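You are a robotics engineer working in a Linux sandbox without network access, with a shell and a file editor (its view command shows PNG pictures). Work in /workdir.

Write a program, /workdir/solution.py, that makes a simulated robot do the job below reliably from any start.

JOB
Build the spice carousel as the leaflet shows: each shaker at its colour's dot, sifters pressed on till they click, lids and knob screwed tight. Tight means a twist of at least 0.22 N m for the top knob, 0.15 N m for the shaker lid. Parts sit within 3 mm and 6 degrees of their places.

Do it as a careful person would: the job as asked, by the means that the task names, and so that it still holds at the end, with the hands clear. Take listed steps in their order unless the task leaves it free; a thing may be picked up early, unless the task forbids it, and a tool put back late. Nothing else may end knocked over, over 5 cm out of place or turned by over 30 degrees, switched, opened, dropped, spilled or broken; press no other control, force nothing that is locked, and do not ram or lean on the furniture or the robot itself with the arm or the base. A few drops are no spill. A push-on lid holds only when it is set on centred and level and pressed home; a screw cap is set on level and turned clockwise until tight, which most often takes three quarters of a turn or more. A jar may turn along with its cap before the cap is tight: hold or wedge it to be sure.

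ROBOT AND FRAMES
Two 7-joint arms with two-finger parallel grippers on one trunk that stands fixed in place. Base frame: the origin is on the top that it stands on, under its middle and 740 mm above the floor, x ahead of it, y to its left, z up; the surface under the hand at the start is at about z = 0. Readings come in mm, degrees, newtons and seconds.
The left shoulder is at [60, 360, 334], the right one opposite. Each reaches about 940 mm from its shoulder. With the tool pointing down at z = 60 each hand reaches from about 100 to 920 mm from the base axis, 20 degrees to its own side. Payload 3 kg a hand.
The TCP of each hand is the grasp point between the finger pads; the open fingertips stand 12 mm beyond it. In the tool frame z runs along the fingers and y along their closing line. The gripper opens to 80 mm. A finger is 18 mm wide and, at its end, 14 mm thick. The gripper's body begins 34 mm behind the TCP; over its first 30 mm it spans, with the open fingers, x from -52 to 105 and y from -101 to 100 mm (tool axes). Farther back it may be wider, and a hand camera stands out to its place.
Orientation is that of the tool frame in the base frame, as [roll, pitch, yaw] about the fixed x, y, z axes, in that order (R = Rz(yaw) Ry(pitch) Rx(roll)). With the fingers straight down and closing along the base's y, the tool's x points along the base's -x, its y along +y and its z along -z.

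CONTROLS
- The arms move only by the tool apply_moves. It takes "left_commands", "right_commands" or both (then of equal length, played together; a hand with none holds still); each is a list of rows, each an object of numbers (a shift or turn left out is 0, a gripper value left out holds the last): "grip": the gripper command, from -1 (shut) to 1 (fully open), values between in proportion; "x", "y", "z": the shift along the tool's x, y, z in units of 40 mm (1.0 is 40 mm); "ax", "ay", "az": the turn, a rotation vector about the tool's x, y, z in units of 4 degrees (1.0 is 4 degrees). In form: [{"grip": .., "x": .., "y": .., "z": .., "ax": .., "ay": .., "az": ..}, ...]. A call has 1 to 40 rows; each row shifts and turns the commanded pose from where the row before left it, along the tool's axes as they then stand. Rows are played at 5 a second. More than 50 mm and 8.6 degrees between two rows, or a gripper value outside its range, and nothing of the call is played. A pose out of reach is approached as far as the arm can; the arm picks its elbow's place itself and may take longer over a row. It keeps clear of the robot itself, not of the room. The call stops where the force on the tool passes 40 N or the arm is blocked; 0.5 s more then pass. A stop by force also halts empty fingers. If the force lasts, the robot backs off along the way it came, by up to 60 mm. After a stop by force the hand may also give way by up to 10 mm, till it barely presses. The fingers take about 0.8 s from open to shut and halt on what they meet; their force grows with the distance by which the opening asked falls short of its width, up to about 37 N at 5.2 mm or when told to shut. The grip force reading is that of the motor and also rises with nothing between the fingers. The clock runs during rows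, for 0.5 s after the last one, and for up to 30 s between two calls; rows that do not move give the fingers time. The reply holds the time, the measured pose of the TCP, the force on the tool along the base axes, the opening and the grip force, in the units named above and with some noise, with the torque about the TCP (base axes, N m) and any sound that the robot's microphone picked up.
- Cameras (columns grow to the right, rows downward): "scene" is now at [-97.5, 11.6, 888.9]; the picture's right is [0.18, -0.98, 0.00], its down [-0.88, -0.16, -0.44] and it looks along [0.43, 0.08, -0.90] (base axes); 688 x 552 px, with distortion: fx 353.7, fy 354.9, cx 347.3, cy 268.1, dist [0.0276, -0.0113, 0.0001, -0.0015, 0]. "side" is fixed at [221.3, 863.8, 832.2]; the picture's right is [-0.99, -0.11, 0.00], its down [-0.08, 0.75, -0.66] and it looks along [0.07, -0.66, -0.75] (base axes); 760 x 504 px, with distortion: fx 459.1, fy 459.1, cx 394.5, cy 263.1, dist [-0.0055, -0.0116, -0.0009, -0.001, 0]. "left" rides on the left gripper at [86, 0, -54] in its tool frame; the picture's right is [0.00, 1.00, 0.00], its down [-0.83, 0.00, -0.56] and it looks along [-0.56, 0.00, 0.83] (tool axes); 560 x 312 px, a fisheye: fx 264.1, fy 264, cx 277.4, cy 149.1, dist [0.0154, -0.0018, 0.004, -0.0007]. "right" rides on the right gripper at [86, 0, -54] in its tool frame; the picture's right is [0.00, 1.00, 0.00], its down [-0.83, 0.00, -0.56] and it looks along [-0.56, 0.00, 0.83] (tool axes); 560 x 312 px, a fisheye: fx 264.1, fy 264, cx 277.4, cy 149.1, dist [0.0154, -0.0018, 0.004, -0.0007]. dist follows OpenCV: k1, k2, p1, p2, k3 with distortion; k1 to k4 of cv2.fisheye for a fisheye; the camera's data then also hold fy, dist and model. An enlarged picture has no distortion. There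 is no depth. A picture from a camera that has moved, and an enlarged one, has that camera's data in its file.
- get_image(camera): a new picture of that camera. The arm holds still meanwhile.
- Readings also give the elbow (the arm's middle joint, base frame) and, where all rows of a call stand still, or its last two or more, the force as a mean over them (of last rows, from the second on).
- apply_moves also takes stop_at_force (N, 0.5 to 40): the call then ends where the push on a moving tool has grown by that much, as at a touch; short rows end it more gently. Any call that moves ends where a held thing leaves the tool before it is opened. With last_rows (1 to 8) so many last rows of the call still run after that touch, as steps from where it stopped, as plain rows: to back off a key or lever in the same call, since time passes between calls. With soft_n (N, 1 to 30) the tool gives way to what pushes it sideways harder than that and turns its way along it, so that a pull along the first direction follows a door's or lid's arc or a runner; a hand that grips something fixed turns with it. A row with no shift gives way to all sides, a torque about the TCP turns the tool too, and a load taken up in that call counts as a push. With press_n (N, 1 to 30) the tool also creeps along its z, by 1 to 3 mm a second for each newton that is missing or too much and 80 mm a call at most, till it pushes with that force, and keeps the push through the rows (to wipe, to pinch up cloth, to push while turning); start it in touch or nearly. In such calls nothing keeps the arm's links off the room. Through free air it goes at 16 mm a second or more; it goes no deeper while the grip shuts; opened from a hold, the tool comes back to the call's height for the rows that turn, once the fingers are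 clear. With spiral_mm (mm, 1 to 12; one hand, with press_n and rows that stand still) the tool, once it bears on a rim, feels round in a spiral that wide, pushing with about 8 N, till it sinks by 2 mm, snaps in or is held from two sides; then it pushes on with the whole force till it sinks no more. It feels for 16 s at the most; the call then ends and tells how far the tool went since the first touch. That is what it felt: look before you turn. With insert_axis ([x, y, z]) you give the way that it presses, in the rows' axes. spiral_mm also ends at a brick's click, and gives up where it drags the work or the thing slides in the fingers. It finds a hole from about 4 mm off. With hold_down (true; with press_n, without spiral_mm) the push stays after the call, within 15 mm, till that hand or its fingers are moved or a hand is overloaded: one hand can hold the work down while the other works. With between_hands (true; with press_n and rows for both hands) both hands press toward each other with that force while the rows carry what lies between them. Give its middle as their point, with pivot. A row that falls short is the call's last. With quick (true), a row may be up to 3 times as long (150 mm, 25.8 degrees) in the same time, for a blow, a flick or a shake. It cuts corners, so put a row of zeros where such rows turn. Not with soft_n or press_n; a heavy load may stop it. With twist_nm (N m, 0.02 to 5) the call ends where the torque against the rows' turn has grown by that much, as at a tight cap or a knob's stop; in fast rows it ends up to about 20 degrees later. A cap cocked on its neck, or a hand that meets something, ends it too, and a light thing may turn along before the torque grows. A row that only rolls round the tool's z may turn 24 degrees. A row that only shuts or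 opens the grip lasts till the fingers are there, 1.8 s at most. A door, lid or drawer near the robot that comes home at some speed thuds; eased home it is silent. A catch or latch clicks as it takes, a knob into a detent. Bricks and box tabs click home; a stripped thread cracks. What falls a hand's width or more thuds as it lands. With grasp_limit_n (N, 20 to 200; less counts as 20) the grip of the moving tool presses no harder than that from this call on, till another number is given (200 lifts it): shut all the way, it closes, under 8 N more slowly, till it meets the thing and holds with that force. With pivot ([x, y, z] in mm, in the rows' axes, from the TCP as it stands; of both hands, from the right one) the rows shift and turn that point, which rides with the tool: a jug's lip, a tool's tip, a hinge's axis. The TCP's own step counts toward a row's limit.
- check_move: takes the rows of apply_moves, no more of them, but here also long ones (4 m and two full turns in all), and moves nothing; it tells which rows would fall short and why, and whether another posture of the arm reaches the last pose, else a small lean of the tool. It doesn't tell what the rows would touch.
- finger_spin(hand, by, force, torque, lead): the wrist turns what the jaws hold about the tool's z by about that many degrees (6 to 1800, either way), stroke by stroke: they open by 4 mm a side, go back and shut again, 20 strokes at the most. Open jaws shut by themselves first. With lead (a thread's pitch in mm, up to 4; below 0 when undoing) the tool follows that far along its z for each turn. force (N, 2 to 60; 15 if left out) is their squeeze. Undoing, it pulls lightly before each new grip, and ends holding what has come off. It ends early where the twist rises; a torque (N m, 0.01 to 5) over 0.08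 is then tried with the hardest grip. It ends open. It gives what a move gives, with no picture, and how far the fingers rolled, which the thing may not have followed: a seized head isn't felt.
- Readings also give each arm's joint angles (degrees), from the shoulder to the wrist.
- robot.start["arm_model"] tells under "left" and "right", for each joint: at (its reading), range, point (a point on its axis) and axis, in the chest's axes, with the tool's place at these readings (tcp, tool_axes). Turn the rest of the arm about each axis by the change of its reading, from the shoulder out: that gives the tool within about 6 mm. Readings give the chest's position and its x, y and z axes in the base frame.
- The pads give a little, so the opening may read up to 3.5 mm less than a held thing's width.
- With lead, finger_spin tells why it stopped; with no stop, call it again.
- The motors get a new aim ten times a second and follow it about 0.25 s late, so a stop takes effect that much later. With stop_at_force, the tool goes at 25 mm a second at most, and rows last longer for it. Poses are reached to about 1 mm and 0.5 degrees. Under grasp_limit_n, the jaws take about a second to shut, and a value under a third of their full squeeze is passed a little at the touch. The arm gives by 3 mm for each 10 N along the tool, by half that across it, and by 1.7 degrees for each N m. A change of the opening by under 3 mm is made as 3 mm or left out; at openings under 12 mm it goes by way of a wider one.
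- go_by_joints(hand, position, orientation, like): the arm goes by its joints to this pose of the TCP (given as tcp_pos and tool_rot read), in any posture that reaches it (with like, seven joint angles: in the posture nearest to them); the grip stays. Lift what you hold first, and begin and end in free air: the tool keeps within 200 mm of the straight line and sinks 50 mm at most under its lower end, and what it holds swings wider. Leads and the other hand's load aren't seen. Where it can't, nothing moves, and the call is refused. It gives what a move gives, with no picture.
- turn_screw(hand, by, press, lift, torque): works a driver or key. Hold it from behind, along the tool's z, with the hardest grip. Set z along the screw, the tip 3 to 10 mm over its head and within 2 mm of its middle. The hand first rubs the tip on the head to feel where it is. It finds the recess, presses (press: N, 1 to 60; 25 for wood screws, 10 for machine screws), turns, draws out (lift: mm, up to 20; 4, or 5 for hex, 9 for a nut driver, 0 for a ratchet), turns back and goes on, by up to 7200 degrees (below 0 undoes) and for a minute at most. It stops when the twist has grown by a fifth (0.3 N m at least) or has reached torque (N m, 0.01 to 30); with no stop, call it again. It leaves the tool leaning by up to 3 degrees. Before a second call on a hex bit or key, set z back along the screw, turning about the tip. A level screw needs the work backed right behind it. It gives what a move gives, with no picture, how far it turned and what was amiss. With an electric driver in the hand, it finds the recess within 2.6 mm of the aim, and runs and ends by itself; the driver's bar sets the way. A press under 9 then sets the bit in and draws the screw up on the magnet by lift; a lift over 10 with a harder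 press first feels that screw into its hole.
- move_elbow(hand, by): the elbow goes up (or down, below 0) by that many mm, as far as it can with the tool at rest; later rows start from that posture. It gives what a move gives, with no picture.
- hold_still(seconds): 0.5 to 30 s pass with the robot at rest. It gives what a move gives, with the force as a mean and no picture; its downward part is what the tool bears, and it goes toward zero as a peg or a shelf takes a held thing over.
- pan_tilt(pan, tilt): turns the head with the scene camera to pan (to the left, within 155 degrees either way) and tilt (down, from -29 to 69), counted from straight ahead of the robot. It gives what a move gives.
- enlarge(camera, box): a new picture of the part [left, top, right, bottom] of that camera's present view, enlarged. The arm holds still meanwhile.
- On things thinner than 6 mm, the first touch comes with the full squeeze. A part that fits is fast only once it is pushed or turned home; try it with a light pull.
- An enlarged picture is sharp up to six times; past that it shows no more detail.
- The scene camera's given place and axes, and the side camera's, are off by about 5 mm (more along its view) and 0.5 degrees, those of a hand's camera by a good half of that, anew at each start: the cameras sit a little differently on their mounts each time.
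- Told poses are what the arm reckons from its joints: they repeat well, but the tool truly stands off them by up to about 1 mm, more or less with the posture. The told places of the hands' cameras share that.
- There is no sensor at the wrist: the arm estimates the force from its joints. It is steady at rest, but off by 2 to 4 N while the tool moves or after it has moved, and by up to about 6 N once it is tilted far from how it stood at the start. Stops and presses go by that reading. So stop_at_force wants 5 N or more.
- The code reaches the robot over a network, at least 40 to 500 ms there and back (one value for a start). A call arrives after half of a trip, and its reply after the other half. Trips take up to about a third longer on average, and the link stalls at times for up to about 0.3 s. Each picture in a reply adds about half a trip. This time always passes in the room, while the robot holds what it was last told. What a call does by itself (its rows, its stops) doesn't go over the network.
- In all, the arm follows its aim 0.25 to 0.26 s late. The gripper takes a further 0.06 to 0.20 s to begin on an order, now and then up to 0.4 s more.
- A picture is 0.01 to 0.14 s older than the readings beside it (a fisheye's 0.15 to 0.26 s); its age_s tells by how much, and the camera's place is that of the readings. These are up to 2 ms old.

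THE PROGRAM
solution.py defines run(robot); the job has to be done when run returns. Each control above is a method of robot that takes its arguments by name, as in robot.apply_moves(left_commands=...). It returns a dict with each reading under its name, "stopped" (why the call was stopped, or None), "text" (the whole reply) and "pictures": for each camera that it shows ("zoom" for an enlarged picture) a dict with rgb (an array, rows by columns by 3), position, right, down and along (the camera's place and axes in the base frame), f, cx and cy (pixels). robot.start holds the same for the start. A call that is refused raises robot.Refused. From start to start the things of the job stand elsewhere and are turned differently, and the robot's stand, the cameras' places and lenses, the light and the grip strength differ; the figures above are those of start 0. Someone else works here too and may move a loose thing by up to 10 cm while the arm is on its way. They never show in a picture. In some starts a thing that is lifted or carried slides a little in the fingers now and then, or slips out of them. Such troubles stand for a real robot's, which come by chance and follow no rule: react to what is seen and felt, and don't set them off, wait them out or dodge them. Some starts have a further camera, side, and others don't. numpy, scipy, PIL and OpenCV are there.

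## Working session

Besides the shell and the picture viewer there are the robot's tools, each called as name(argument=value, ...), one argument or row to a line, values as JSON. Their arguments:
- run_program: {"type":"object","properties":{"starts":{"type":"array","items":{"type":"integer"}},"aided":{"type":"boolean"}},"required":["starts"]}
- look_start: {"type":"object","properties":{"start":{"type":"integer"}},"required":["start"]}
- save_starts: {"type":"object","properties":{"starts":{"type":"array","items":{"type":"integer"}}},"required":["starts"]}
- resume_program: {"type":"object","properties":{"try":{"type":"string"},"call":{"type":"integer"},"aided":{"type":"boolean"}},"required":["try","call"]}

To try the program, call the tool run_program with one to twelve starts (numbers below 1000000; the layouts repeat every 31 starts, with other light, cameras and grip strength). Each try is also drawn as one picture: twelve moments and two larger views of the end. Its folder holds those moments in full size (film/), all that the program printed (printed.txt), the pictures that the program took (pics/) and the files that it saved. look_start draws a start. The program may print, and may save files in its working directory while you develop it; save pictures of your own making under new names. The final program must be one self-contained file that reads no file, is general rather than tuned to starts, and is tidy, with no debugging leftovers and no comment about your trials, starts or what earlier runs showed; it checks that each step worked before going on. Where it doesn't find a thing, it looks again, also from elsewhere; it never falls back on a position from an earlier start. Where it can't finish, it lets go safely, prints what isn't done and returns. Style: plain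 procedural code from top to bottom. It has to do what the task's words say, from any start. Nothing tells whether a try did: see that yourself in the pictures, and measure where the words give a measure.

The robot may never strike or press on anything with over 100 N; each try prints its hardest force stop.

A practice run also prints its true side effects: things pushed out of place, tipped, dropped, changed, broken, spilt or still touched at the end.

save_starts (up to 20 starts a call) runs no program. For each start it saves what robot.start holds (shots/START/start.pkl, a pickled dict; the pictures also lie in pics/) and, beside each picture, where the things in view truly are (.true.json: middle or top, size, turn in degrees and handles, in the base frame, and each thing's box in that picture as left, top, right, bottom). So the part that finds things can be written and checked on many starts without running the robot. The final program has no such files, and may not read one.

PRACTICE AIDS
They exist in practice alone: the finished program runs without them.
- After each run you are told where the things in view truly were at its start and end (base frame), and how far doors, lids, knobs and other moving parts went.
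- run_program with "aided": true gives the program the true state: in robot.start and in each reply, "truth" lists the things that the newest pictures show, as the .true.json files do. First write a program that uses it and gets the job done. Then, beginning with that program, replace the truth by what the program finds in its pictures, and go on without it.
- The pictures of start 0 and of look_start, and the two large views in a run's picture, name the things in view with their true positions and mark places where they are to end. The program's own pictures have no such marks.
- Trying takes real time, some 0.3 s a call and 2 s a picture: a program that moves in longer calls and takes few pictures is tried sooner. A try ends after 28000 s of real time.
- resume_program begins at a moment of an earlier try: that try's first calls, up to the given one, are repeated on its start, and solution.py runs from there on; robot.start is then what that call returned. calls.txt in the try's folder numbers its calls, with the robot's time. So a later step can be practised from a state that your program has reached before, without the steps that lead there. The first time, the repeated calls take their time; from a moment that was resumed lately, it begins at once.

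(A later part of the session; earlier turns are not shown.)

```bash
cd /workdir && python3 /tmp/pr.py | cut -c1-220 | head -60
```

```text
Counter({(True, "the arm would meet the robot's body"): 257, (True, 'the arm would meet the other arm'): 78, (False, 'the arm would meet the other arm'): 44, (False, "the arm would meet the robot's body"): 30, (True, 'jo
the other arm right [279.0, 354.0, 15.0] 133 0 {'palm': 26, 'cable': 121, 'cam': 38, 'wrist': 16, 'fing': 69} 60 7.0 29
the other arm right [249.0, 281.0, 15.0] 56 12 {'palm': -7, 'cable': 75, 'cam': 100, 'wrist': 1, 'fing': 45} 66 6.0 25
the other arm right [85.0, 216.0, 60.0] -84 0 {'palm': 2, 'cable': -20, 'cam': 62, 'wrist': 5, 'fing': 23} -10 10.0 -13
the other arm right [203.0, 201.0, 60.0] 268 -12 {'palm': 4, 'cable': 47, 'cam': 105, 'wrist': 27, 'fing': 57} 31 7.0 -7
the other arm right [204.0, 321.0, 60.0] 21 12 {'palm': -9, 'cable': -3, 'cam': 72, 'wrist': 6, 'fing': 10} 33 7.0 -7
the other arm right [121.0, 244.0, 110.0] -72 12 {'palm': 8, 'cable': -6, 'cam': 68, 'wrist': 12, 'fing': 4} 20 6.0 -26
the other arm right [189.0, 163.0, 110.0] 124 12 {'palm': 85, 'cable': 145, 'cam': 11, 'wrist': 56, 'fing': 109} 36 5.0 -5
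the other arm right [184.0, 290.0, 110.0] 10 12 {'palm': 0, 'cable': 10, 'cam': 71, 'wrist': -4, 'fing': 1} 27 7.0 -35
the other arm right [159.0, 256.0, 110.0] -36 12 {'palm': 18, 'cable': 9, 'cam': 81, 'wrist': 27, 'fing': 20} 34 4.0 -10
the other arm right [124.0, 199.0, 110.0] 75 0 {'palm': 4, 'cable': 78, 'cam': 3, 'wrist': -3, 'fing': 26} 18 8.0 -28
the other arm left [218.0, -296.0, 110.0] 187 0 {'palm': 30, 'cable': 88, 'cam': -24, 'wrist': 28, 'fing': 46} 18 6.0 22
the other arm left [175.0, -196.0, 110.0] -42 12 {'palm': -2, 'cable': 78, 'cam': 81, 'wrist': 61, 'fing': 37} 46 6.0 -1
the other arm right [126.0, 200.0, 180.0] -76 0 {'palm': 47, 'cable': 26, 'cam': 108, 'wrist': 31, 'fing': 56} 18 10.0 -24
the other arm right [229.0, 141.0, 180.0] 131 25 {'palm': 113, 'cable': 177, 'cam': 56, 'wrist': 58, 'fing': 158} 32 6.0 -2
the other arm right [155.0, 216.0, 180.0] 186 -12 {'palm': -12, 'cable': 89, 'cam': 41, 'wrist': 28, 'fing': 33} 43 9.0 -46
the other arm right [122.0, 262.0, 180.0] -49 25 {'palm': 15, 'cable': -5, 'cam': 79, 'wrist': 26, 'fing': 10} 52 10.0 -31
the other arm right [226.0, 216.0, 180.0] 60 0 {'palm': 25, 'cable': 120, 'cam': 112, 'wrist': 34, 'fing': 75} 67 6.0 -19
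the other arm left [147.0, -228.0, 180.0] 15 0 {'palm': -3, 'cable': 17, 'cam': 84, 'wrist': 1, 'fing': 30} 4 4.0 -39
the other arm left [106.0, -185.0, 180.0] 20 0 {'palm': -4, 'cable': 46, 'cam': 99, 'wrist': 23, 'fing': 42} 25 8.0 -26
the other arm left [137.0, -174.0, 180.0] -40 0 {'palm': 3, 'cable': 103, 'cam': 84, 'wrist': 54, 'fing': 56} 46 3.0 -36
the other arm right [223.0, 191.0, 260.0] 218 -25 {'palm': 42, 'cable': 137, 'cam': 124, 'wrist': 98, 'fing': 92} 117 7.0 -4
the other arm right [240.0, 169.0, 260.0] -5 -25 {'palm': 54, 'cable': 102, 'cam': 154, 'wrist': 22, 'fing': 121} 62 6.0 -21
the other arm right [213.0, 232.0, 260.0] -22 0 {'palm': 69, 'cable': 53, 'cam': 134, 'wrist': 53, 'fing': 90} 69 8.0 -1
the other arm right [264.0, 336.0, 260.0] 59 0 {'palm': 12, 'cable': 82, 'cam': 121, 'wrist': 12, 'fing': 65} 74 7.0 -41
the other arm left [176.0, -180.0, 260.0] 42 -25 {'palm': 44, 'cable': 39, 'cam': 106, 'wrist': 0, 'fing': 92} 4 7.0 -31
the other arm left [186.0, -294.0, 260.0] -20 0 {'palm': -24, 'cable': 7, 'cam': 68, 'wrist': -13, 'fing': 12} 29 4.0 -33
the robot's body right [113.0, 71.0, 15.0] 264 25 {'palm': -9, 'cable': 44, 'cam': 20, 'wrist': -10, 'fing': 31} 30 4.0 201
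the robot's body right [64.0, 29.0, 15.0] 239 -25 {'palm': 0, 'cable': 57, 'cam': -11, 'wrist': 18, 'fing': -6} 19 7.0 122
the robot's body right [68.0, 37.0, 15.0] -24 25 {'palm': -10, 'cable': -7, 'cam': 46, 'wrist': 7, 'fing': -8} -2 10.0 134
the robot's body right [88.0, 69.0, 15.0] -31 12 {'palm': -18, 'cable': 35, 'cam': 48, 'wrist': 9, 'fing': 14} -22 6.0 91
the robot's body right [149.0, 188.0, 15.0] 263 -25 {'palm': 150, 'cable': 223, 'cam': 104, 'wrist': 173, 'fing': 160} 79 4.0 38
the robot's body right [252.0, 311.0, 15.0] 263 0 {'palm': 277, 'cable': 356, 'cam': 235, 'wrist': 275, 'fing': 311} 118 6.0 33
the robot's body right [289.0, 119.0, 15.0] 117 25 {'palm': 131, 'cable': 215, 'cam': 227, 'wrist': 141, 'fing': 186} 148 9.0 90
the robot's body right [229.0, 242.0, 15.0] -2 -25 {'palm': 142, 'cable': 216, 'cam': 250, 'wrist': 182, 'fing': 215} 98 8.0 26
the robot's body right [156.0, 168.0, 15.0] -22 -25 {'palm': 61, 'cable': 149, 'cam': 152, 'wrist': 117, 'fing': 119} 54 6.0 26
the robot's body right [210.0, 252.0, 15.0] 33 12 {'palm': 219, 'cable': 220, 'cam': 300, 'wrist': 226, 'fing': 246} 115 9.0 20
the robot's body right [236.0, -253.0, 15.0] 223 0 {'palm': 175, 'cable': 258, 'cam': 274, 'wrist': 230, 'fing': 230} 241 7.0 415
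the robot's body right [196.0, -269.0, 15.0] 156 -25 {'palm': 215, 'cable': 303, 'cam': 208, 'wrist': 248, 'fing': 246} 236 5.0 451
the robot's body right [173.0, -250.0, 15.0] 94 12 {'palm': 177, 'cable': 251, 'cam': 130, 'wrist': 159, 'fing': 217} 171 7.0 389
the robot's body right [241.0, -328.0, 15.0] 123 -12 {'palm': 325, 'cable': 384, 'cam': 253, 'wrist': 321, 'fing': 342} 268 4.0 501
the robot's body right [253.0, -291.0, 15.0] -82 25 {'palm': 282, 'cable': 287, 'cam': 367, 'wrist': 305, 'fing': 302} 292 7.0 535
the robot's body right [184.0, -212.0, 15.0] 248 -12 {'palm': 107, 'cable': 166, 'cam': 214, 'wrist': 139, 'fing': 172} 161 4.0 344
the robot's body right [125.0, -223.0, 15.0] 38 0 {'palm': 100, 'cable': 197, 'cam': 168, 'wrist': 101, 'fing': 155} 174 7.0 344
the robot's body right [143.0, -177.0, 15.0] -3 -12 {'palm': 52, 'cable': 128, 'cam': 161, 'wrist': 56, 'fing': 120} 125 9.0 307
the robot's body left [119.0, 59.0, 15.0] 139 0 {'palm': -15, 'cable': 56, 'cam': 48, 'wrist': 9, 'fing': 33} 61 5.0 185
the robot's body left [111.0, 85.0, 15.0] 134 0 {'palm': -10, 'cable': 51, 'cam': 74, 'wrist': 10, 'fing': 38} 68 7.0 213
the robot's body left [94.0, -27.0, 15.0] 42 12 {'palm': -13, 'cable': -2, 'cam': 46, 'wrist': 6, 'fing': 6} -27 5.0 163
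the robot's body left [72.0, 66.0, 15.0] 181 -12 {'palm': -8, 'cable': 49, 'cam': 21, 'wrist': 12, 'fing': 18} 19 7.0 199
the robot's body left [99.0, 36.0, 15.0] 224 0 {'palm': -3, 'cable': 54, 'cam': -17, 'wrist': 10, 'fing': 36} 34 9.0 166
the robot's body left [138.0, 21.0, 15.0] -74 0 {'palm': -10, 'cable': 43, 'cam': 62, 'wrist': 17, 'fing': 39} 69 4.0 189
the robot's body left [105.0, -237.0, 15.0] 94 25 {'palm': 132, 'cable': 205, 'cam': 86, 'wrist': 99, 'fing': 175} 12 4.0 36
the robot's body left [257.0, -343.0, 15.0] 142 25 {'palm': 270, 'cable': 352, 'cam': 245, 'wrist': 241, 'fing': 331} 118 4.0 61
the robot's body left [133.0, -180.0, 15.0] -17 25 {'palm': 99, 'cable': 135, 'cam': 199, 'wrist': 112, 'fing': 138} 95 10.0 66
the robot's body left [170.0, -258.0, 15.0] 55 0 {'palm': 152, 'cable': 255, 'cam': 195, 'wrist': 149, 'fing': 207} 83 9.0 25
the robot's body left [128.0, -171.0, 15.0] 233 0 {'palm': 60, 'cable': 117, 'cam': 165, 'wrist': 92, 'fing': 113} 56 8.0 38
the robot's body left [250.0, -283.0, 15.0] 203 0 {'palm': 206, 'cable': 302, 'cam': 288, 'wrist': 259, 'fing': 262} 121 9.0 87
the robot's body left [187.0, -206.0, 15.0] -40 0 {'palm': 172, 'cable': 157, 'cam': 238, 'wrist': 156, 'fing': 196} 95 5.0 46
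the robot's body left [247.0, -293.0, 15.0] -59 0 {'palm': 287, 'cable': 265, 'cam': 347, 'wrist': 272, 'fing': 311} 118 8.0 81
the robot's body left [233.0, 296.0, 15.0] 139 -12 {'palm': 206, 'cable': 290, 'cam': 305, 'wrist': 215, 'fing': 263} 266 9.0 411
```

```bash
cd /workdir && cat dev/fake.py; grep -c . runs/031_start*/log.txt; cat runs/031_start{0,7,9,11,12,3}/printed.txt | cut -c1-200 | head -70
```

```text
#!/usr/bin/env python3
"""fake.py STATE_START SEED...: runs the planner on a kinematic stand-in for the robot"""
import sys, copy, os, io, contextlib
exec(open('/workdir/dev/off.py').read())
class Refused(Exception): pass
W = dict(truth=[], log=[], calls=0)
def setpose(h, T, joints):
    bot[h + '_tcp_pos'] = T[:3, 3].tolist(); bot[h + '_tool_rot'] = Rotation.from_matrix(T[:3, :3]).as_euler('xyz', degrees=True).tolist()
    bot[h + '_joint angles'] = joints.tolist()
def call(control, **k):
    W['calls'] += 1; bot['time_s'] += 1; bot['stopped'] = None
    if control == 'go_by_joints':
        setpose(k['hand'], pose_of(k['position'], k['orientation']), np.array(k['like']))
    if control == 'apply_moves':
        h = 'left' if 'left_commands' in k else 'right'; T = tool(h); j = joints_of(h)
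        for r in k[h + '_commands']:
            T = T @ shift(*[40 * r.get(a, 0) for a in 'xyz']) @ turn(*[4 * r.get(a, 0) for a in ('ax', 'ay', 'az')])
            if 'grip' in r: bot[h + '_finger_gap'] = (r['grip'] + 1) * 40 or W.get('width', 0)
        j, spare = posture(h, T, j)
        if spare < -1: W['log'].append('LIMIT %s %s %.0f' % (h, T[:3, 3].round(), spare))
        setpose(h, T, j)
    return bot
def snap(hand, point, radius): return dict(point=np.array(point), radius=radius)
def scene_snap(point, radius): return dict(point=np.array(point), radius=radius)
def take_in(p):
    for t in W['truth']:
        if not t['fitted'] and apart(place_of(t), p['point']) < 200:
            t['seen'] = bot['time_s']
            if not any(t is o for o in things): things.append(t)
    bot['time_s'] += 0.1
def locate(hand, thing, reach, swing=0):
    bot['picture'] = None; W['last'] = thing
    return thing['pose'].copy(), 0.8
def fit_in_hand(picture, kind, pose, reach): return pose, 0.8
def snap_load(*a): return None
def read_label(*a): return W['last']['name']
def read_dots(*a): return dict(zip(DOTS, range(5)))
def clicked(): return True
def look_at_seats(*a): pass
def screw_down(hand, seat, stroke, free): W["strokes"].append(int(stroke)); return 9999
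_put = put_down
def put_down(hand, spot):
    t = hands[hand]['load']['thing']; W['moves'].append('%s%s>%s' % (t['kind'], place_of(t)[:2].astype(int), seat_pose(spot)[:2, 3].astype(int))); _put(hand, spot)
_take = take
def take(hand, thing, grasp):
    W['width'] = width_in(thing['kind'], inverse(grasp) @ thing['pose'])
    if has_fallen(thing['pose']): W['moves'].append('LYING %s %s lean %.0f roll %.0f w %.0f' % (thing['kind'], hand, lean_of(grasp), np.degrees(np.arcsin(grasp[2, 1])), W['width']))
    _take(hand, thing, grasp)
_let = let_go
def let_go(hand, *a):
    if abs(lean_of(tool(hand))) > 35: W['moves'].append('DOWN lean %.0f J %s' % (lean_of(tool(hand)), joints_of(hand).round()))
    _let(hand, *a)
def topple(rng, kind):
    x = [t for t in loose(kind)][0]
    others = solids_of(t for t in things if t is not x) + room
    for k in range(500):
        pose = lying_pose(kind, place_of(x) + rng.normal(0, 45, 3), rng.uniform(0, 360), rng.choice([0, 45]) * (kind == 'shaker'))
        if distance(carry(pose, part_points(kind)), others).min() > 2: x['pose'] = pose; return
def state(s):
    d = sorted(glob.glob('/workdir/runs/01[78]_start%d' % s))[-1]
    for f in sorted(glob.glob(d + '/state_c*.pkl')):
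        st = pickle.load(open(f, 'rb'))
        if len(st[0]) >= 20 and st[3].get('site') is None and st[1]['right']['mount'].any(): best = st
    return best, d
def trial(s, seed):
    (t, h, r, b, _, start), d = state(s)
    class R: pass
    robot = R(); robot.start = start; robot.Refused = Refused
    set_up(robot); ov = load(d + '/e*_overview.pkl'); ov['camera'] = b['head_error'] @ ov['camera']; map_room(ov); map_clutter(ov, t); bot['stopped'] = None
    for hand in HANDS:
        T = hand_pose(*PARK[hand]); setpose(hand, T, posture(hand, T)[0]); hands[hand]['aim'] = T
    rng = np.random.default_rng(seed); names = iter(DOTS); placed = []; left = dict(COUNT)
    for x in sorted(t, key=lambda x: (-RADIUS[x['kind']], x['blur'])):
        if not left[x['kind']]: continue
        left[x['kind']] -= 1
        for k in range(300 if seed else 0):
            p = place_of(x) * [1, 1, 0] + np.r_[rng.normal(0, 50 + k / 5, 2), 0]
            tb = bot['table']; R_ = RADIUS[x['kind']]
            if (distance(p + [0, 0, 20], room) > R_ + 12 and 80 < p[0] < tb['back'] - R_ - 30 and tb['right'] + R_ + 30 < p[1] < tb['left'] - R_ - 30
                    and distance(p + [0, 0, 120], room[2:3]) > R_ and all(apart(p, place_of(o)) > R_ + RADIUS[o['kind']] + 25 for o in placed)):
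                x['pose'] = shift(*p) @ turn(z=rng.uniform(0, 360)); break
        x['pose'][2, 3] = 0; x['seen'] = 0
        if x['kind'] == 'shaker': x['name'] = next(names)
        placed.append(x)
    W.update(truth=placed, log=[], moves=[], strokes=[], calls=0); things[:] = placed
    t0 = time.time(); out = io.StringIO()
    with contextlib.redirect_stdout(out):
        F = os.environ.get('F')
        while due() and persist(advance):
            if F and due() and due()[0] == {'sleeve': 'sleeve', 'knob': 'knob'}.get(F, 'shaker') and len(fitted('shaker')) in ((0,) if F in ('sleeve', 'knob') else (3,)):
                W['moves'] = []; topple(rng, F)
                ok = persist(gather); print('x: fallen %s %s' % (ok, [place_of(t).round() for t in fallen()])); break
        persist(withdraw)
    msgs = [l.split(': ', 1)[1] for l in out.getvalue().splitlines()]
    print(s, seed, '' if os.environ.get('F') else 'DUE %s %s' % (due()[0], [place_of(x)[:2].round() for x in loose(due()[0])]) if due() else 'ok', '%.0fs' % (time.time() - t0), 'site', bot['site'] is not None and bot['site'][:2].round(), 'moves', len(W['moves']), 'strokes', W['strokes'], {m: msgs.count(m) for m in msgs}, W['log'][:3], flush=True)
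    if os.environ.get('V'): print(W['moves'])
if __name__ == '__main__':
    for a in sys.argv[1:]:
        s, seed = map(int, a.split(':')); trial(s, seed)
runs/031_start0/log.txt:401
runs/031_start11/log.txt:382
runs/031_start12/log.txt:630
runs/031_start3/log.txt:587
runs/031_start7/log.txt:167
runs/031_start9/log.txt:447
227 s: the fingers have missed the lid
959 s: the shaker has slipped out of the fingers
Traceback (most recent call last):
  File "solution.py", line 2175, in run
    try: _run(robot)
         ~~~~^^^^^^^
  File "solution.py", line 2082, in run
    while due() and persist(advance):
                    ~~~~~~~^^^^^^^^^
  File "solution.py", line 2189, in persist
    return _persist2(step, *a)
  File "solution.py", line 2162, in persist
    return _persist(step, *a)
  File "solution.py", line 1881, in persist
    step(*arguments)
    ~~~~^^^^^^^^^^^^
  File "solution.py", line 2069, in advance
    fit(*next_part(kind))
         ~~~~~~~~~^^^^^^
  File "solution.py", line 2112, in outer
    try: r = inner(*a, **k)
             ~~~~~^^^^^^^^^
  File "solution.py", line 2017, in next_part
    set_aside(thing, seats)
    ~~~~~~~~~^^^^^^^^^^^^^^
  File "solution.py", line 2111, in outer
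    if before: log(name, before(*a, **k)); DBG['depth'] += 1
                         ~~~~~~^^^^^^^^^
TypeError: <lambda>() takes 1 positional argument but 2 were given
356 s: the right hand has not got where it should
358 s: no clear way for the right hand
361 s: no clear way for the right hand
364 s: no clear way for the right hand
367 s: no clear way for the right hand
370 s: no clear way for the right hand
374 s: the right hand has not got where it should
375 s: no clear way for the right hand
378 s: no clear way for the right hand
381 s: no clear way for the right hand
383 s: no clear way for the right hand
386 s: no clear way for the right hand
388 s: no clear way for the right hand
393 s: no clear way for the right hand
398 s: no clear way for the right hand
402 s: no clear way for the right hand
407 s: no clear way for the right hand
411 s: no clear way for the right hand
416 s: no clear way for the right hand
420 s: no clear way for the right hand
425 s: no clear way for the right hand
430 s: no clear way for the right hand
434 s: no clear way for the right hand
439 s: no clear way for the right hand
not done: 1 x ring
not done: 1 x rack
not done: 1 x sleeve
not done: 1 x knob
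not done: 5 x shaker
not done: 5 x sifter
not done: 5 x lid
580 s: the sleeve does not sit on its place
888 s: the shaker does not sit on its place
1057 s: the shaker does not sit on its place
1438 s: the left hand has not got where it should
Traceback (most recent call last):
```

```bash
cd /workdir && sed -n 75,135p runs/031_start7/log.txt | cut -c1-330
```

```text
 355.9 c183   !! travel Setback('the right hand has not got where it should')
 355.9 c183  recover 
 358.0 c185     .  ['right hand out of reach, approached as far as the arm can: row 1 (row 1: the arm would meet the other arm; short by 15.0 mm and 0.0 degrees)'] (271.0 335.6 107.4 h219.4 l-11.8) F [0.4, -2.2, -1.0] M [0.36, -0.01, -0.06] gap 76.7
 358.0 c185  find_carousel 
 358.0 c185   !! travel Setback('no clear way for the right hand')
 358.0 c185  recover 
 361.3 c187     .  ['right hand out of reach, approached as far as the arm can: row 1 (row 1: the arm would meet the other arm; short by 17.0 mm and 0.0 degrees)'] (271.0 335.6 107.4 h219.3 l-11.8) F [0.3, -2.2, -0.9] M [0.36, -0.01, -0.05] gap 79.7
 361.3 c187  find_carousel 
 361.3 c187   !! travel Setback('no clear way for the right hand')
 361.3 c187  recover 
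 364.1 c189     .  ['right hand out of reach, approached as far as the arm can: row 1 (row 1: the arm would meet the other arm; short by 17.0 mm and 0.0 degrees)'] (271.0 335.6 107.4 h219.3 l-11.8) F [0.2, -2.3, -1.0] M [0.36, -0.02, -0.05] gap 79.7
 364.1 c189  find_carousel 
 364.1 c189   !! travel Setback('no clear way for the right hand')
 364.1 c189  recover 
 366.8 c191     .  ['right hand out of reach, approached as far as the arm can: row 1 (row 1: the arm would meet the other arm; short by 17.0 mm and 0.0 degrees)'] (271.0 335.6 107.4 h219.3 l-11.8) F [0.3, -2.3, -1.0] M [0.36, -0.01, -0.05] gap 79.7
 366.8 c191  find_carousel 
 366.8 c191   !! travel Setback('no clear way for the right hand')
 366.8 c191  recover 
 369.6 c193     .  ['right hand out of reach, approached as far as the arm can: row 1 (row 1: the arm would meet the other arm; short by 17.0 mm and 0.0 degrees)'] (271.0 335.6 107.4 h219.3 l-11.8) F [0.3, -2.3, -1.0] M [0.36, -0.02, -0.05] gap 79.7
 369.6 c193  find_carousel 
 369.6 c193   !! travel Setback('no clear way for the right hand')
 369.6 c193  recover 
 372.4 c195     .  ['right hand out of reach, approached as far as the arm can: row 1 (row 1: the arm would meet the other arm; short by 17.0 mm and 0.0 degrees)'] (271.0 335.6 107.4 h219.3 l-11.8) F [0.3, -2.3, -0.9] M [0.36, -0.01, -0.06] gap 79.7
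 372.4 c195  find_carousel 
 373.6 c196     .  ['right hand out of reach, approached as far as the arm can: row 1 (row 1: the arm would meet the other arm; short by 42.0 mm and 0.0 degrees)'] (271.0 335.6 107.4 h219.3 l-11.8) F [0.4, -2.3, -0.9] M [0.36, -0.01, -0.06] gap 79.7
 373.6 c196   !! travel Setback('the right hand has not got where it should')
 373.6 c196  recover 
 375.4 c198     .  ['right hand out of reach, approached as far as the arm can: row 1 (row 1: the arm would meet the other arm; short by 17.0 mm and 0.0 degrees)'] (271.0 335.6 107.4 h219.3 l-11.8) F [0.4, -2.4, -0.9] M [0.36, -0.01, -0.05] gap 79.7
 375.4 c198  find_carousel 
 375.4 c198   !! travel Setback('no clear way for the right hand')
 375.4 c198  recover 
 378.0 c200     .  ['right hand out of reach, approached as far as the arm can: row 1 (row 1: the arm would meet the other arm; short by 17.0 mm and 0.0 degrees)'] (271.0 335.6 107.4 h219.3 l-11.8) F [0.4, -2.3, -0.9] M [0.36, -0.01, -0.05] gap 79.7
 378.0 c200  find_carousel 
 378.0 c200   !! travel Setback('no clear way for the right hand')
 378.0 c200  recover 
 380.6 c202     .  ['right hand out of reach, approached as far as the arm can: row 1 (row 1: the arm would meet the other arm; short by 17.0 mm and 0.0 degrees)'] (271.0 335.6 107.4 h219.3 l-11.8) F [0.3, -2.3, -1.0] M [0.36, -0.01, -0.06] gap 79.7
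 380.6 c202  find_carousel 
 380.6 c202   !! travel Setback('no clear way for the right hand')
 380.6 c202  recover 
 383.2 c204     .  ['right hand out of reach, approached as far as the arm can: row 1 (row 1: the arm would meet the other arm; short by 17.0 mm and 0.0 degrees)'] (271.0 335.6 107.4 h219.3 l-11.8) F [0.3, -2.3, -0.9] M [0.36, -0.02, -0.06] gap 79.7
 383.2 c204  find_carousel 
 383.2 c204   !! travel Setback('no clear way for the right hand')
 383.2 c204  recover 
 385.9 c206     .  ['right hand out of reach, approached as far as the arm can: row 1 (row 1: the arm would meet the other arm; short by 17.0 mm and 0.0 degrees)'] (271.0 335.6 107.4 h219.3 l-11.8) F [0.4, -2.4, -0.9] M [0.37, -0.01, -0.06] gap 79.7
 385.9 c206  find_carousel 
 385.9 c206   !! travel Setback('no clear way for the right hand')
 385.9 c206  recover 
 388.4 c208     .  ['right hand out of reach, approached as far as the arm can: row 1 (row 1: the arm would meet the other arm; short by 17.0 mm and 0.0 degrees)'] (271.0 335.6 107.4 h219.3 l-11.8) F [0.4, -2.4, -0.9] M [0.36, 0.0, -0.05] gap 79.7
 388.4 c208  recover 
 391.1 c210     .  ['right hand out of reach, approached as far as the arm can: row 1 (row 1: the arm would meet the other arm; short by 17.0 mm and 0.0 degrees)'] (271.0 335.6 107.4 h219.3 l-11.8) F [0.4, -2.4, -0.9] M [0.37, 0.0, -0.05] gap 79.7
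 391.1 c210  recover 
 393.0 c212     .  ['right hand out of reach, approached as far as the arm can: row 1 (row 1: the arm would meet the other arm; short by 17.0 mm and 0.0 degrees)'] (271.0 335.6 107.4 h219.3 l-11.8) F [0.3, -2.4, -0.9] M [0.37, -0.01, -0.05] gap 79.7
 393.0 c212  recover 
 395.7 c214     .  ['right hand out of reach, approached as far as the arm can: row 1 (row 1: the arm would meet the other arm; short by 17.0 mm and 0.0 degrees)'] (271.0 335.6 107.4 h219.3 l-11.8) F [0.4, -2.4, -0.9] M [0.37, 0.0, -0.06] gap 79.7
 395.7 c214  recover 
 397.6 c216     .  ['right hand out of reach, approached as far as the arm can: row 1 (row 1: the arm would meet the other arm; short by 17.0 mm and 0.0 degrees)'] (271.0 335.6 107.4 h219.3 l-11.8) F [0.3, -2.4, -0.9] M [0.37, -0.01, -0.06] gap 79.7
 397.6 c216  recover 
 400.3 c218     .  ['right hand out of reach, approached as far as the arm can: row 1 (row 1: the arm would meet the other arm; short by 17.0 mm and 0.0 degrees)'] (271.0 335.6 107.4 h219.3 l-11.8) F [0.3, -2.5, -0.9] M [0.38, -0.01, -0.06] gap 79.7
 400.3 c218  recover 
 402.2 c220     .  ['right hand out of reach, approached as far as the arm can: row 1 (row 1: the arm would meet the other arm; short by 17.0 mm and 0.0 degrees)'] (271.0 335.6 107.4 h219.3 l-11.8) F [0.3, -2.4, -0.8] M [0.37, -0.01, -0.05] gap 79.7
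 402.2 c220  recover 
```

```bash
cd /workdir && grep -h "swing_to odd" runs/0{28,29,30,31}*/log.txt | cut -c1-160 | head -40; grep -h "out of reach\|would meet" runs/0{28,29,30,31}*/log.txt | cut -c1-260 | head -30
```

```text
 289.1 c172   swing_to odd (479.7 -319.6 150.0 h130.0 l0.2) [ 25.  -2. -20. 152.  -1.  29.  56.]
 361.0 c211   swing_to odd (319.8 304.8 198.0 h-80.0 l-0.0) [ 59.  38.  13.  84.  -9.  59. -26.]
 361.0 c211   swing_to odd (319.8 304.8 198.0 h-80.0 l-0.0) [ 59.  38.  13.  84.  -9.  59. -26.]
1148.3 c696   swing_to odd (183.1 40.7 201.5 h36.0 l28.0) [  60.  -23.    0.  165.   43.   43. -118.]
 956.3 c559   swing_to odd (130.4 -7.2 120.1 h0.0 l28.0) [  56.    2.   15.  153.   40.   42. -143.]
1192.8 c720   swing_to odd (266.4 -184.5 268.8 h-69.2 l-25.0) [  51.    2.   18.  135.   -2.   18. -179.]
 104.0 c56   swing_to odd (177.0 80.7 159.2 h-22.0 l-0.0) [ 59.   2.  16. 146.  -1.  32. -82.]
 235.9 c135  swing_to odd (385.7 655.6 268.8 h222.2 l-25.0) [ -8.   1. -34. 125.   0.  80.  -0.]
 565.4 c288   swing_to odd (299.9 280.1 150.1 h-30.0 l-0.1) [ 55.  37.  17.  95. -13.  51. -73.]
1555.7 c814   swing_to odd (181.1 -136.0 269.3 h71.8 l-8.0) [ 61.   2.  16. 125.  -5.  60. -28.]
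 304.1 c205   swing_to odd (487.6 131.9 312.6 h115.8 l-16.7) [ 48.  -2. -16. 121. -10.  74. -29.]
 921.1 c601    swing_to odd (177.5 -47.2 129.4 h96.7 l28.0) [ 46.   7.  20. 166. -18. -19.   1.]
 922.2 c602    swing_to odd (181.6 -40.2 137.0 h83.3 l28.0) [ 23.   9.  30. 159. -63. -17.  21.]
 923.8 c603    swing_to odd (219.9 -140.3 144.7 h70.0 l28.0) [ -8.  42.  66. 139. -65.  15.  -0.]
 565.6 c315   swing_to odd (350.8 377.3 118.7 h230.0 l12.0) [ 61.  54.  12.  71. -18.  46.  29.]
 565.6 c315   swing_to odd (350.8 377.3 118.7 h230.0 l12.0) [ 61.  54.  12.  71. -18.  46.  29.]
 565.6 c315   swing_to odd (350.8 377.3 118.7 h230.0 l12.0) [ 61.  54.  12.  71. -18.  46.  29.]
1596.8 c906   swing_to odd (566.8 -124.7 268.8 h-22.8 l-25.0) [  44.    1.  -16.  132.  -34.   35. -104.]
 448.2 c243   swing_to odd (261.4 317.8 118.7 h-50.0 l12.0) [ 43.  46.  34.  94. -20.  41. -49.]
 448.2 c243   swing_to odd (261.4 317.8 118.7 h-50.0 l12.0) [ 43.  46.  34.  94. -20.  41. -49.]
 448.2 c243   swing_to odd (261.4 317.8 118.7 h-50.0 l12.0) [ 43.  46.  34.  94. -20.  41. -49.]
 460.3 c252   swing_to odd (309.4 321.5 150.7 h-50.0 l12.2) [ 40.  46.  35.  88. -18.  47. -53.]
 105.5 c57   swing_to odd (172.3 81.6 158.8 h-21.5 l-0.0) [ 60.   2.  16. 146.  -1.  32. -82.]
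1203.9 c635   swing_to odd (166.3 -153.5 268.8 h197.6 l-25.0) [ 46.   1.  26. 128.  30.  55.  71.]
1455.2 c782   swing_to odd (166.3 -153.5 268.8 h197.6 l-25.0) [ 48.   1.  24. 128.  30.  55.  71.]
1716.0 c928   swing_to odd (166.3 -153.5 268.8 h197.6 l-25.0) [ 48.   2.  23. 128.  30.  55.  71.]
1972.9 c1076   swing_to odd (166.3 -153.5 268.8 h197.6 l-25.0) [ 46.   1.  26. 128.  30.  55.  70.]
2225.3 c1222   swing_to odd (166.3 -153.5 268.8 h197.6 l-25.0) [ 47.   1.  24. 128.  30.  55.  70.]
2478.2 c1368   swing_to odd (166.3 -153.5 268.8 h197.6 l-25.0) [ 49.   1.  22. 128.  30.  55.  71.]
2735.0 c1516   swing_to odd (166.3 -153.5 268.8 h197.6 l-25.0) [ 49.   1.  23. 128.  30.  55.  71.]
2999.7 c1664   swing_to odd (166.3 -153.5 268.8 h197.6 l-25.0) [ 48.   1.  24. 128.  30.  55.  70.]
3261.8 c1814   swing_to odd (166.3 -153.5 268.8 h197.6 l-25.0) [ 46.   1.  26. 128.  30.  55.  71.]
3521.4 c1962   swing_to odd (166.3 -153.5 268.8 h197.6 l-25.0) [ 48.   1.  23. 128.  30.  55.  71.]
3773.1 c2108   swing_to odd (166.3 -153.5 268.8 h197.6 l-25.0) [ 47.   1.  25. 128.  30.  55.  71.]
4033.1 c2255   swing_to odd (166.3 -153.5 268.8 h197.6 l-25.0) [ 48.   1.  24. 128.  30.  55.  71.]
 945.2 c459     swing_to odd (434.9 -98.4 257.9 h-30.5 l-78.8) [ 44.   1.  15. 146. -84.  81. -33.]
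1140.7 c616   swing_to odd (167.5 -127.5 268.8 h188.1 l-25.0) [ 48.  -1.  23. 130.  29.  60.  62.]
  91.2 c50   swing_to odd (222.7 -72.1 268.8 h138.2 l-25.0) [ 50.   3.  15. 122.  10.  78.  20.]
 989.6 c537   swing_to odd (191.2 -113.4 192.9 h110.0 l12.0) [ 56.  -0.  19. 147.  -2.  22.   6.]
1045.2 c571   swing_to odd (223.8 -173.9 268.8 h239.3 l-25.0) [ 51.   1.  19. 132.  34.  36. 103.]
2172.2 c1184    .  ["right hand out of reach, approached as far as the arm can: row 7 (row 7: the arm would meet the robot's body; short by 0.0 mm and 4.0 degrees)"] (207.5 40.8 119.4 h215.1 l20.5) F [2.0, 0.5, 4.4] M [0.32, -0.08, 0.39] gap 42.5
2181.6 c1189    .  ["right hand out of reach, approached as far as the arm can: row 8 (row 8: the arm would meet the robot's body; short by 0.0 mm and 8.0 degrees)"] (208.3 41.8 118.7 h212.6 l20.7) F [1.8, -1.9, 6.7] M [-0.05, 0.19, 0.17] gap 42.7
2192.3 c1195    .  ["right hand out of reach, approached as far as the arm can: row 7 (row 7: the arm would meet the robot's body; short by 0.0 mm and 4.0 degrees)"] (208.2 41.5 118.4 h214.7 l20.6) F [3.0, -1.4, 7.0] M [0.13, -0.08, 0.33] gap 43.0
2203.1 c1201    .  ["right hand out of reach, approached as far as the arm can: row 8 (row 8: the arm would meet the robot's body; short by 0.0 mm and 8.0 degrees)"] (207.9 41.6 117.9 h213.6 l20.6) F [2.3, 0.8, 4.5] M [0.09, 0.22, 0.35] gap 42.5
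2214.0 c1207    .  ["right hand out of reach, approached as far as the arm can: row 8 (row 8: the arm would meet the robot's body; short by 0.0 mm and 8.0 degrees)"] (208.3 42.0 117.6 h212.9 l20.8) F [1.5, -1.9, 10.1] M [-0.21, 0.15, 0.18] gap 42.2
2225.1 c1213    .  ["right hand out of reach, approached as far as the arm can: row 8 (row 8: the arm would meet the robot's body; short by 0.0 mm and 8.0 degrees)"] (208.5 41.5 117.0 h210.9 l20.1) F [0.0, -1.4, 5.7] M [-0.01, 0.12, 0.17] gap 42.7
2240.6 c1224    .  ["right hand out of reach, approached as far as the arm can: row 1 (row 1: the arm would meet the robot's body; short by 0.0 mm and 3.0 degrees)"] (208.1 41.4 116.7 h212.7 l20.7) F [4.4, -2.6, 16.5] M [0.11, 0.28, 0.3] gap 42.7
2241.6 c1225    .  ["right hand out of reach, approached as far as the arm can: row 1 (row 1: the arm would meet the robot's body; short by 0.0 mm and 3.0 degrees)"] (208.0 41.4 116.7 h212.7 l20.7) F [4.1, -2.7, 16.7] M [0.1, 0.28, 0.3] gap 42.7
2242.6 c1226    .  ["right hand out of reach, approached as far as the arm can: row 1 (row 1: the arm would meet the robot's body; short by 0.0 mm and 3.0 degrees)"] (208.0 41.4 116.7 h212.7 l20.7) F [4.0, -2.6, 16.3] M [0.13, 0.26, 0.29] gap 42.7
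2243.6 c1227    .  ["right hand out of reach, approached as far as the arm can: row 1 (row 1: the arm would meet the robot's body; short by 0.0 mm and 3.0 degrees)"] (208.0 41.4 116.7 h212.7 l20.7) F [4.0, -2.6, 16.3] M [0.14, 0.25, 0.29] gap 42.7
2244.6 c1228    .  ["right hand out of reach, approached as far as the arm can: row 1 (row 1: the arm would meet the robot's body; short by 0.0 mm and 3.0 degrees)"] (208.0 41.4 116.7 h212.7 l20.7) F [4.1, -2.4, 16.1] M [0.12, 0.24, 0.29] gap 42.7
2245.6 c1229    .  ["right hand out of reach, approached as far as the arm can: row 1 (row 1: the arm would meet the robot's body; short by 1.0 mm and 3.0 degrees)"] (208.0 41.5 116.7 h212.7 l20.8) F [3.6, -2.7, 16.1] M [0.12, 0.22, 0.29] gap 42.7
2246.6 c1230    .  ["right hand out of reach, approached as far as the arm can: row 1 (row 1: the arm would meet the robot's body; short by 1.0 mm and 3.0 degrees)"] (207.9 41.5 116.7 h212.7 l20.8) F [3.7, -2.4, 16.1] M [0.12, 0.22, 0.28] gap 42.7
2273.9 c1254    .  ["right hand out of reach, approached as far as the arm can: row 1 (row 1: the arm would meet the robot's body; short by 0.0 mm and 3.0 degrees)"] (208.0 41.6 115.5 h213.4 l20.8) F [-1.5, -2.4, 19.7] M [0.15, 0.02, 0.31] gap 43.0
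2274.9 c1255    .  ["right hand out of reach, approached as far as the arm can: row 1 (row 1: the arm would meet the robot's body; short by 0.0 mm and 3.0 degrees)"] (208.0 41.7 115.5 h213.4 l20.8) F [-1.4, -2.4, 19.6] M [0.14, 0.02, 0.32] gap 43.0
2275.9 c1256    .  ["right hand out of reach, approached as far as the arm can: row 1 (row 1: the arm would meet the robot's body; short by 0.0 mm and 3.0 degrees)"] (208.0 41.7 115.5 h213.4 l20.8) F [-1.4, -2.4, 19.7] M [0.15, 0.01, 0.31] gap 43.0
2276.9 c1257    .  ["right hand out of reach, approached as far as the arm can: row 1 (row 1: the arm would meet the robot's body; short by 0.0 mm and 3.0 degrees)"] (208.0 41.7 115.5 h213.4 l20.8) F [-1.4, -2.1, 19.5] M [0.14, 0.0, 0.3] gap 43.0
2277.9 c1258    .  ["right hand out of reach, approached as far as the arm can: row 1 (row 1: the arm would meet the robot's body; short by 0.0 mm and 3.0 degrees)"] (208.0 41.7 115.5 h213.4 l20.8) F [-1.4, -2.2, 19.4] M [0.15, 0.01, 0.3] gap 43.0
2278.9 c1259    .  ["right hand out of reach, approached as far as the arm can: row 1 (row 1: the arm would meet the robot's body; short by 0.0 mm and 3.0 degrees)"] (208.0 41.7 115.5 h213.4 l20.8) F [-1.5, -2.1, 19.7] M [0.15, 0.01, 0.3] gap 43.0
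2279.9 c1260    .  ["right hand out of reach, approached as far as the arm can: row 1 (row 1: the arm would meet the robot's body; short by 0.0 mm and 3.0 degrees)"] (208.0 41.7 115.5 h213.4 l20.8) F [-1.5, -2.1, 19.5] M [0.14, 0.0, 0.31] gap 43.0
2280.9 c1261    .  ["right hand out of reach, approached as far as the arm can: row 1 (row 1: the arm would meet the robot's body; short by 0.0 mm and 3.0 degrees)"] (208.0 41.7 115.5 h213.4 l20.8) F [-1.4, -2.1, 19.5] M [0.17, -0.01, 0.3] gap 43.0
2310.2 c1286    .  ["right hand out of reach, approached as far as the arm can: row 1 (row 1: the arm would meet the robot's body; short by 0.0 mm and 3.0 degrees)"] (208.1 41.7 114.5 h214.2 l20.9) F [-0.1, -0.8, 17.8] M [0.11, 0.15, 0.32] gap 42.5
2311.2 c1287    .  ["right hand out of reach, approached as far as the arm can: row 1 (row 1: the arm would meet the robot's body; short by 0.0 mm and 3.0 degrees)"] (208.1 41.7 114.5 h214.2 l20.9) F [-0.1, -0.8, 17.8] M [0.13, 0.16, 0.32] gap 42.5
2312.2 c1288    .  ["right hand out of reach, approached as far as the arm can: row 1 (row 1: the arm would meet the robot's body; short by 0.0 mm and 3.0 degrees)"] (208.1 41.7 114.5 h214.2 l20.9) F [0.0, -0.8, 17.8] M [0.11, 0.14, 0.31] gap 42.5
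2313.2 c1289    .  ["right hand out of reach, approached as far as the arm can: row 1 (row 1: the arm would meet the robot's body; short by 0.0 mm and 3.0 degrees)"] (208.1 41.7 114.5 h214.2 l20.9) F [0.0, -0.8, 17.6] M [0.11, 0.14, 0.31] gap 42.5
2314.2 c1290    .  ["right hand out of reach, approached as far as the arm can: row 1 (row 1: the arm would meet the robot's body; short by 0.0 mm and 3.0 degrees)"] (208.1 41.7 114.5 h214.2 l20.9) F [0.0, -0.8, 17.6] M [0.13, 0.15, 0.31] gap 42.5
2315.2 c1291    .  ["right hand out of reach, approached as far as the arm can: row 1 (row 1: the arm would meet the robot's body; short by 0.0 mm and 3.0 degrees)"] (208.1 41.7 114.5 h214.2 l20.9) F [0.1, -0.8, 17.7] M [0.13, 0.15, 0.31] gap 42.5
2316.2 c1292    .  ["right hand out of reach, approached as far as the arm can: row 1 (row 1: the arm would meet the robot's body; short by 0.0 mm and 3.0 degrees)"] (208.1 41.7 114.5 h214.2 l20.9) F [0.0, -0.7, 17.6] M [0.13, 0.12, 0.31] gap 42.5
2317.2 c1293    .  ["right hand out of reach, approached as far as the arm can: row 1 (row 1: the arm would meet the robot's body; short by 0.0 mm and 3.0 degrees)"] (208.1 41.7 114.5 h214.2 l20.9) F [-0.1, -0.8, 17.7] M [0.13, 0.13, 0.32] gap 42.5
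2346.3 c1318    .  ["right hand out of reach, approached as far as the arm can: row 1 (row 1: the arm would meet the robot's body; short by 0.0 mm and 3.0 degrees)"] (207.9 41.5 114.1 h213.5 l20.6) F [-2.1, -1.8, 14.4] M [0.07, -0.08, 0.45] gap 42.2
```

```bash
cd /workdir && sed -n 55,75p runs/031_start7/log.txt | cut -c1-300; grep -n "go_by_joints\|refus" runs/031_start7/calls.txt | sed -n '1,400p' | tail -12 | cut -c1-260; grep -c "" runs/031_start7/calls.txt; sed -n 176,186p runs/031_start7/calls.txt | cut -c1-250
```

```text
 273.4 c144  take_in -> e039 foot(385,214) ring(252,330) lid(225,97) sleeve(507,256) sifter(147,144) knob(460,347) | 20 loose
 280.4 c147  take_in -> e040 foot(384,214) ring(251,330) sleeve(506,256) knob(460,347) | 20 loose
 280.4 c147  plan_carry -> foot [384.5 213.9   2.3] ('right', '(384.5 213.9 128.0 h240.0 l-0.0)', '(360.0 200.0 0.0 y0.0 t0.0)')
 280.4 c147  take right foot
 286.7 c150   locate -> e041 foot (384.4 214.1 0.7 y0.0 t0.0) was (384.5 213.9 2.3 y0.0 t0.0) w 0.71
 292.3 c153   fit_in_hand -> e042 foot reach 3 shift [-0.2  0.  -1. ] turn [-0.  -0.4  0. ] w 0.74
 292.3 c153  take -> (384.5 213.9 128.2 h240.0 l-0.2) F[0.4, -2.8, -0.4] M[0.72, 0.04, 0.15] gap 9.9
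 294.6 c154  put_down right [360. 200.]
 300.7 c158   fit_in_hand -> e043 foot reach 2 shift [-0.1 -0.1  0.6] turn [ 0.  -0.6 -0. ] w 0.70
 315.3 c165  take_in -> e044 foot(360,200) ring(252,330) lid(224,96) sleeve(506,255) sifter(147,143) knob(460,347) | 20 loose
 321.2 c167  take_in -> e045 foot(360,200) ring(252,330) lid(224,96) sleeve(506,256) sifter(147,143) knob(460,347) | 20 loose
 321.2 c167  next_part =========== ring
 333.5 c174   take_in -> e046 ring(252,329) sifter(146,145) knob(460,347) | 19 loose
 333.5 c174   plan_carry -> ring [252.4 329.4   0.8] ('right', '(252.4 329.4 15.0 h220.0 l-12.0)', '(360.5 199.7 14.3 y0.0 t0.0)')
 333.5 c174  take right ring
 353.0 c182     .  ['right hand out of reach, approached as far as the arm can: row 3 (row 3: the arm would meet the other arm; short by 18.0 mm and 1.0 degrees)'] (278.4 330.3 126.9 h219.4 l-11.9) F [0.9, -1.1, 1.5] M [0.26, -0.01, 0.09] gap 79.7
 353.0 c182   swing_to odd (263.6 338.8 121.7 h220.0 l-12.0) [ 34.  77.  73.  64. -61.  87.  55.]
 353.0 c182   swing_to odd (263.6 338.8 121.7 h220.0 l-12.0) [ 34.  77.  73.  64. -61.  87.  55.]
 353.0 c182   swing_to odd (263.6 338.8 121.7 h220.0 l-12.0) [ 34.  77.  73.  64. -61.  87.  55.]
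 355.9 c183     .  ['right hand out of reach, approached as far as the arm can: row 1 (row 1: the arm would meet the other arm; short by 23.0 mm and 0.0 degrees)'] (269.9 334.8 105.2 h219.3 l-11.8) F [-0.3, -2.3, -1.0] M [0.39, -0.02, -0.02] gap 63.7
 355.9 c183   !! travel Setback('the right hand has not got where it should')
156:156 297.6 s go_by_joints
163:163 314.0 s go_by_joints
168:168 324.9 s go_by_joints
169:169 327.0 s go_by_joints
171:171 330.2 s go_by_joints
172:172 332.1 s go_by_joints
175:175 337.0 s go_by_joints
176:176 339.0 s go_by_joints
178:178 344.2 s go_by_joints
179:179 345.9 s go_by_joints
180:180 348.2 s go_by_joints
181:181 349.7 s go_by_joints
252
176 339.0 s go_by_joints
177 340.3 s apply_moves
178 344.2 s go_by_joints
179 345.9 s go_by_joints
180 348.2 s go_by_joints
181 349.7 s go_by_joints
182 353.0 s apply_moves
183 355.9 s apply_moves
184 357.0 s apply_moves
185 358.0 s apply_moves
186 360.4 s apply_moves
```

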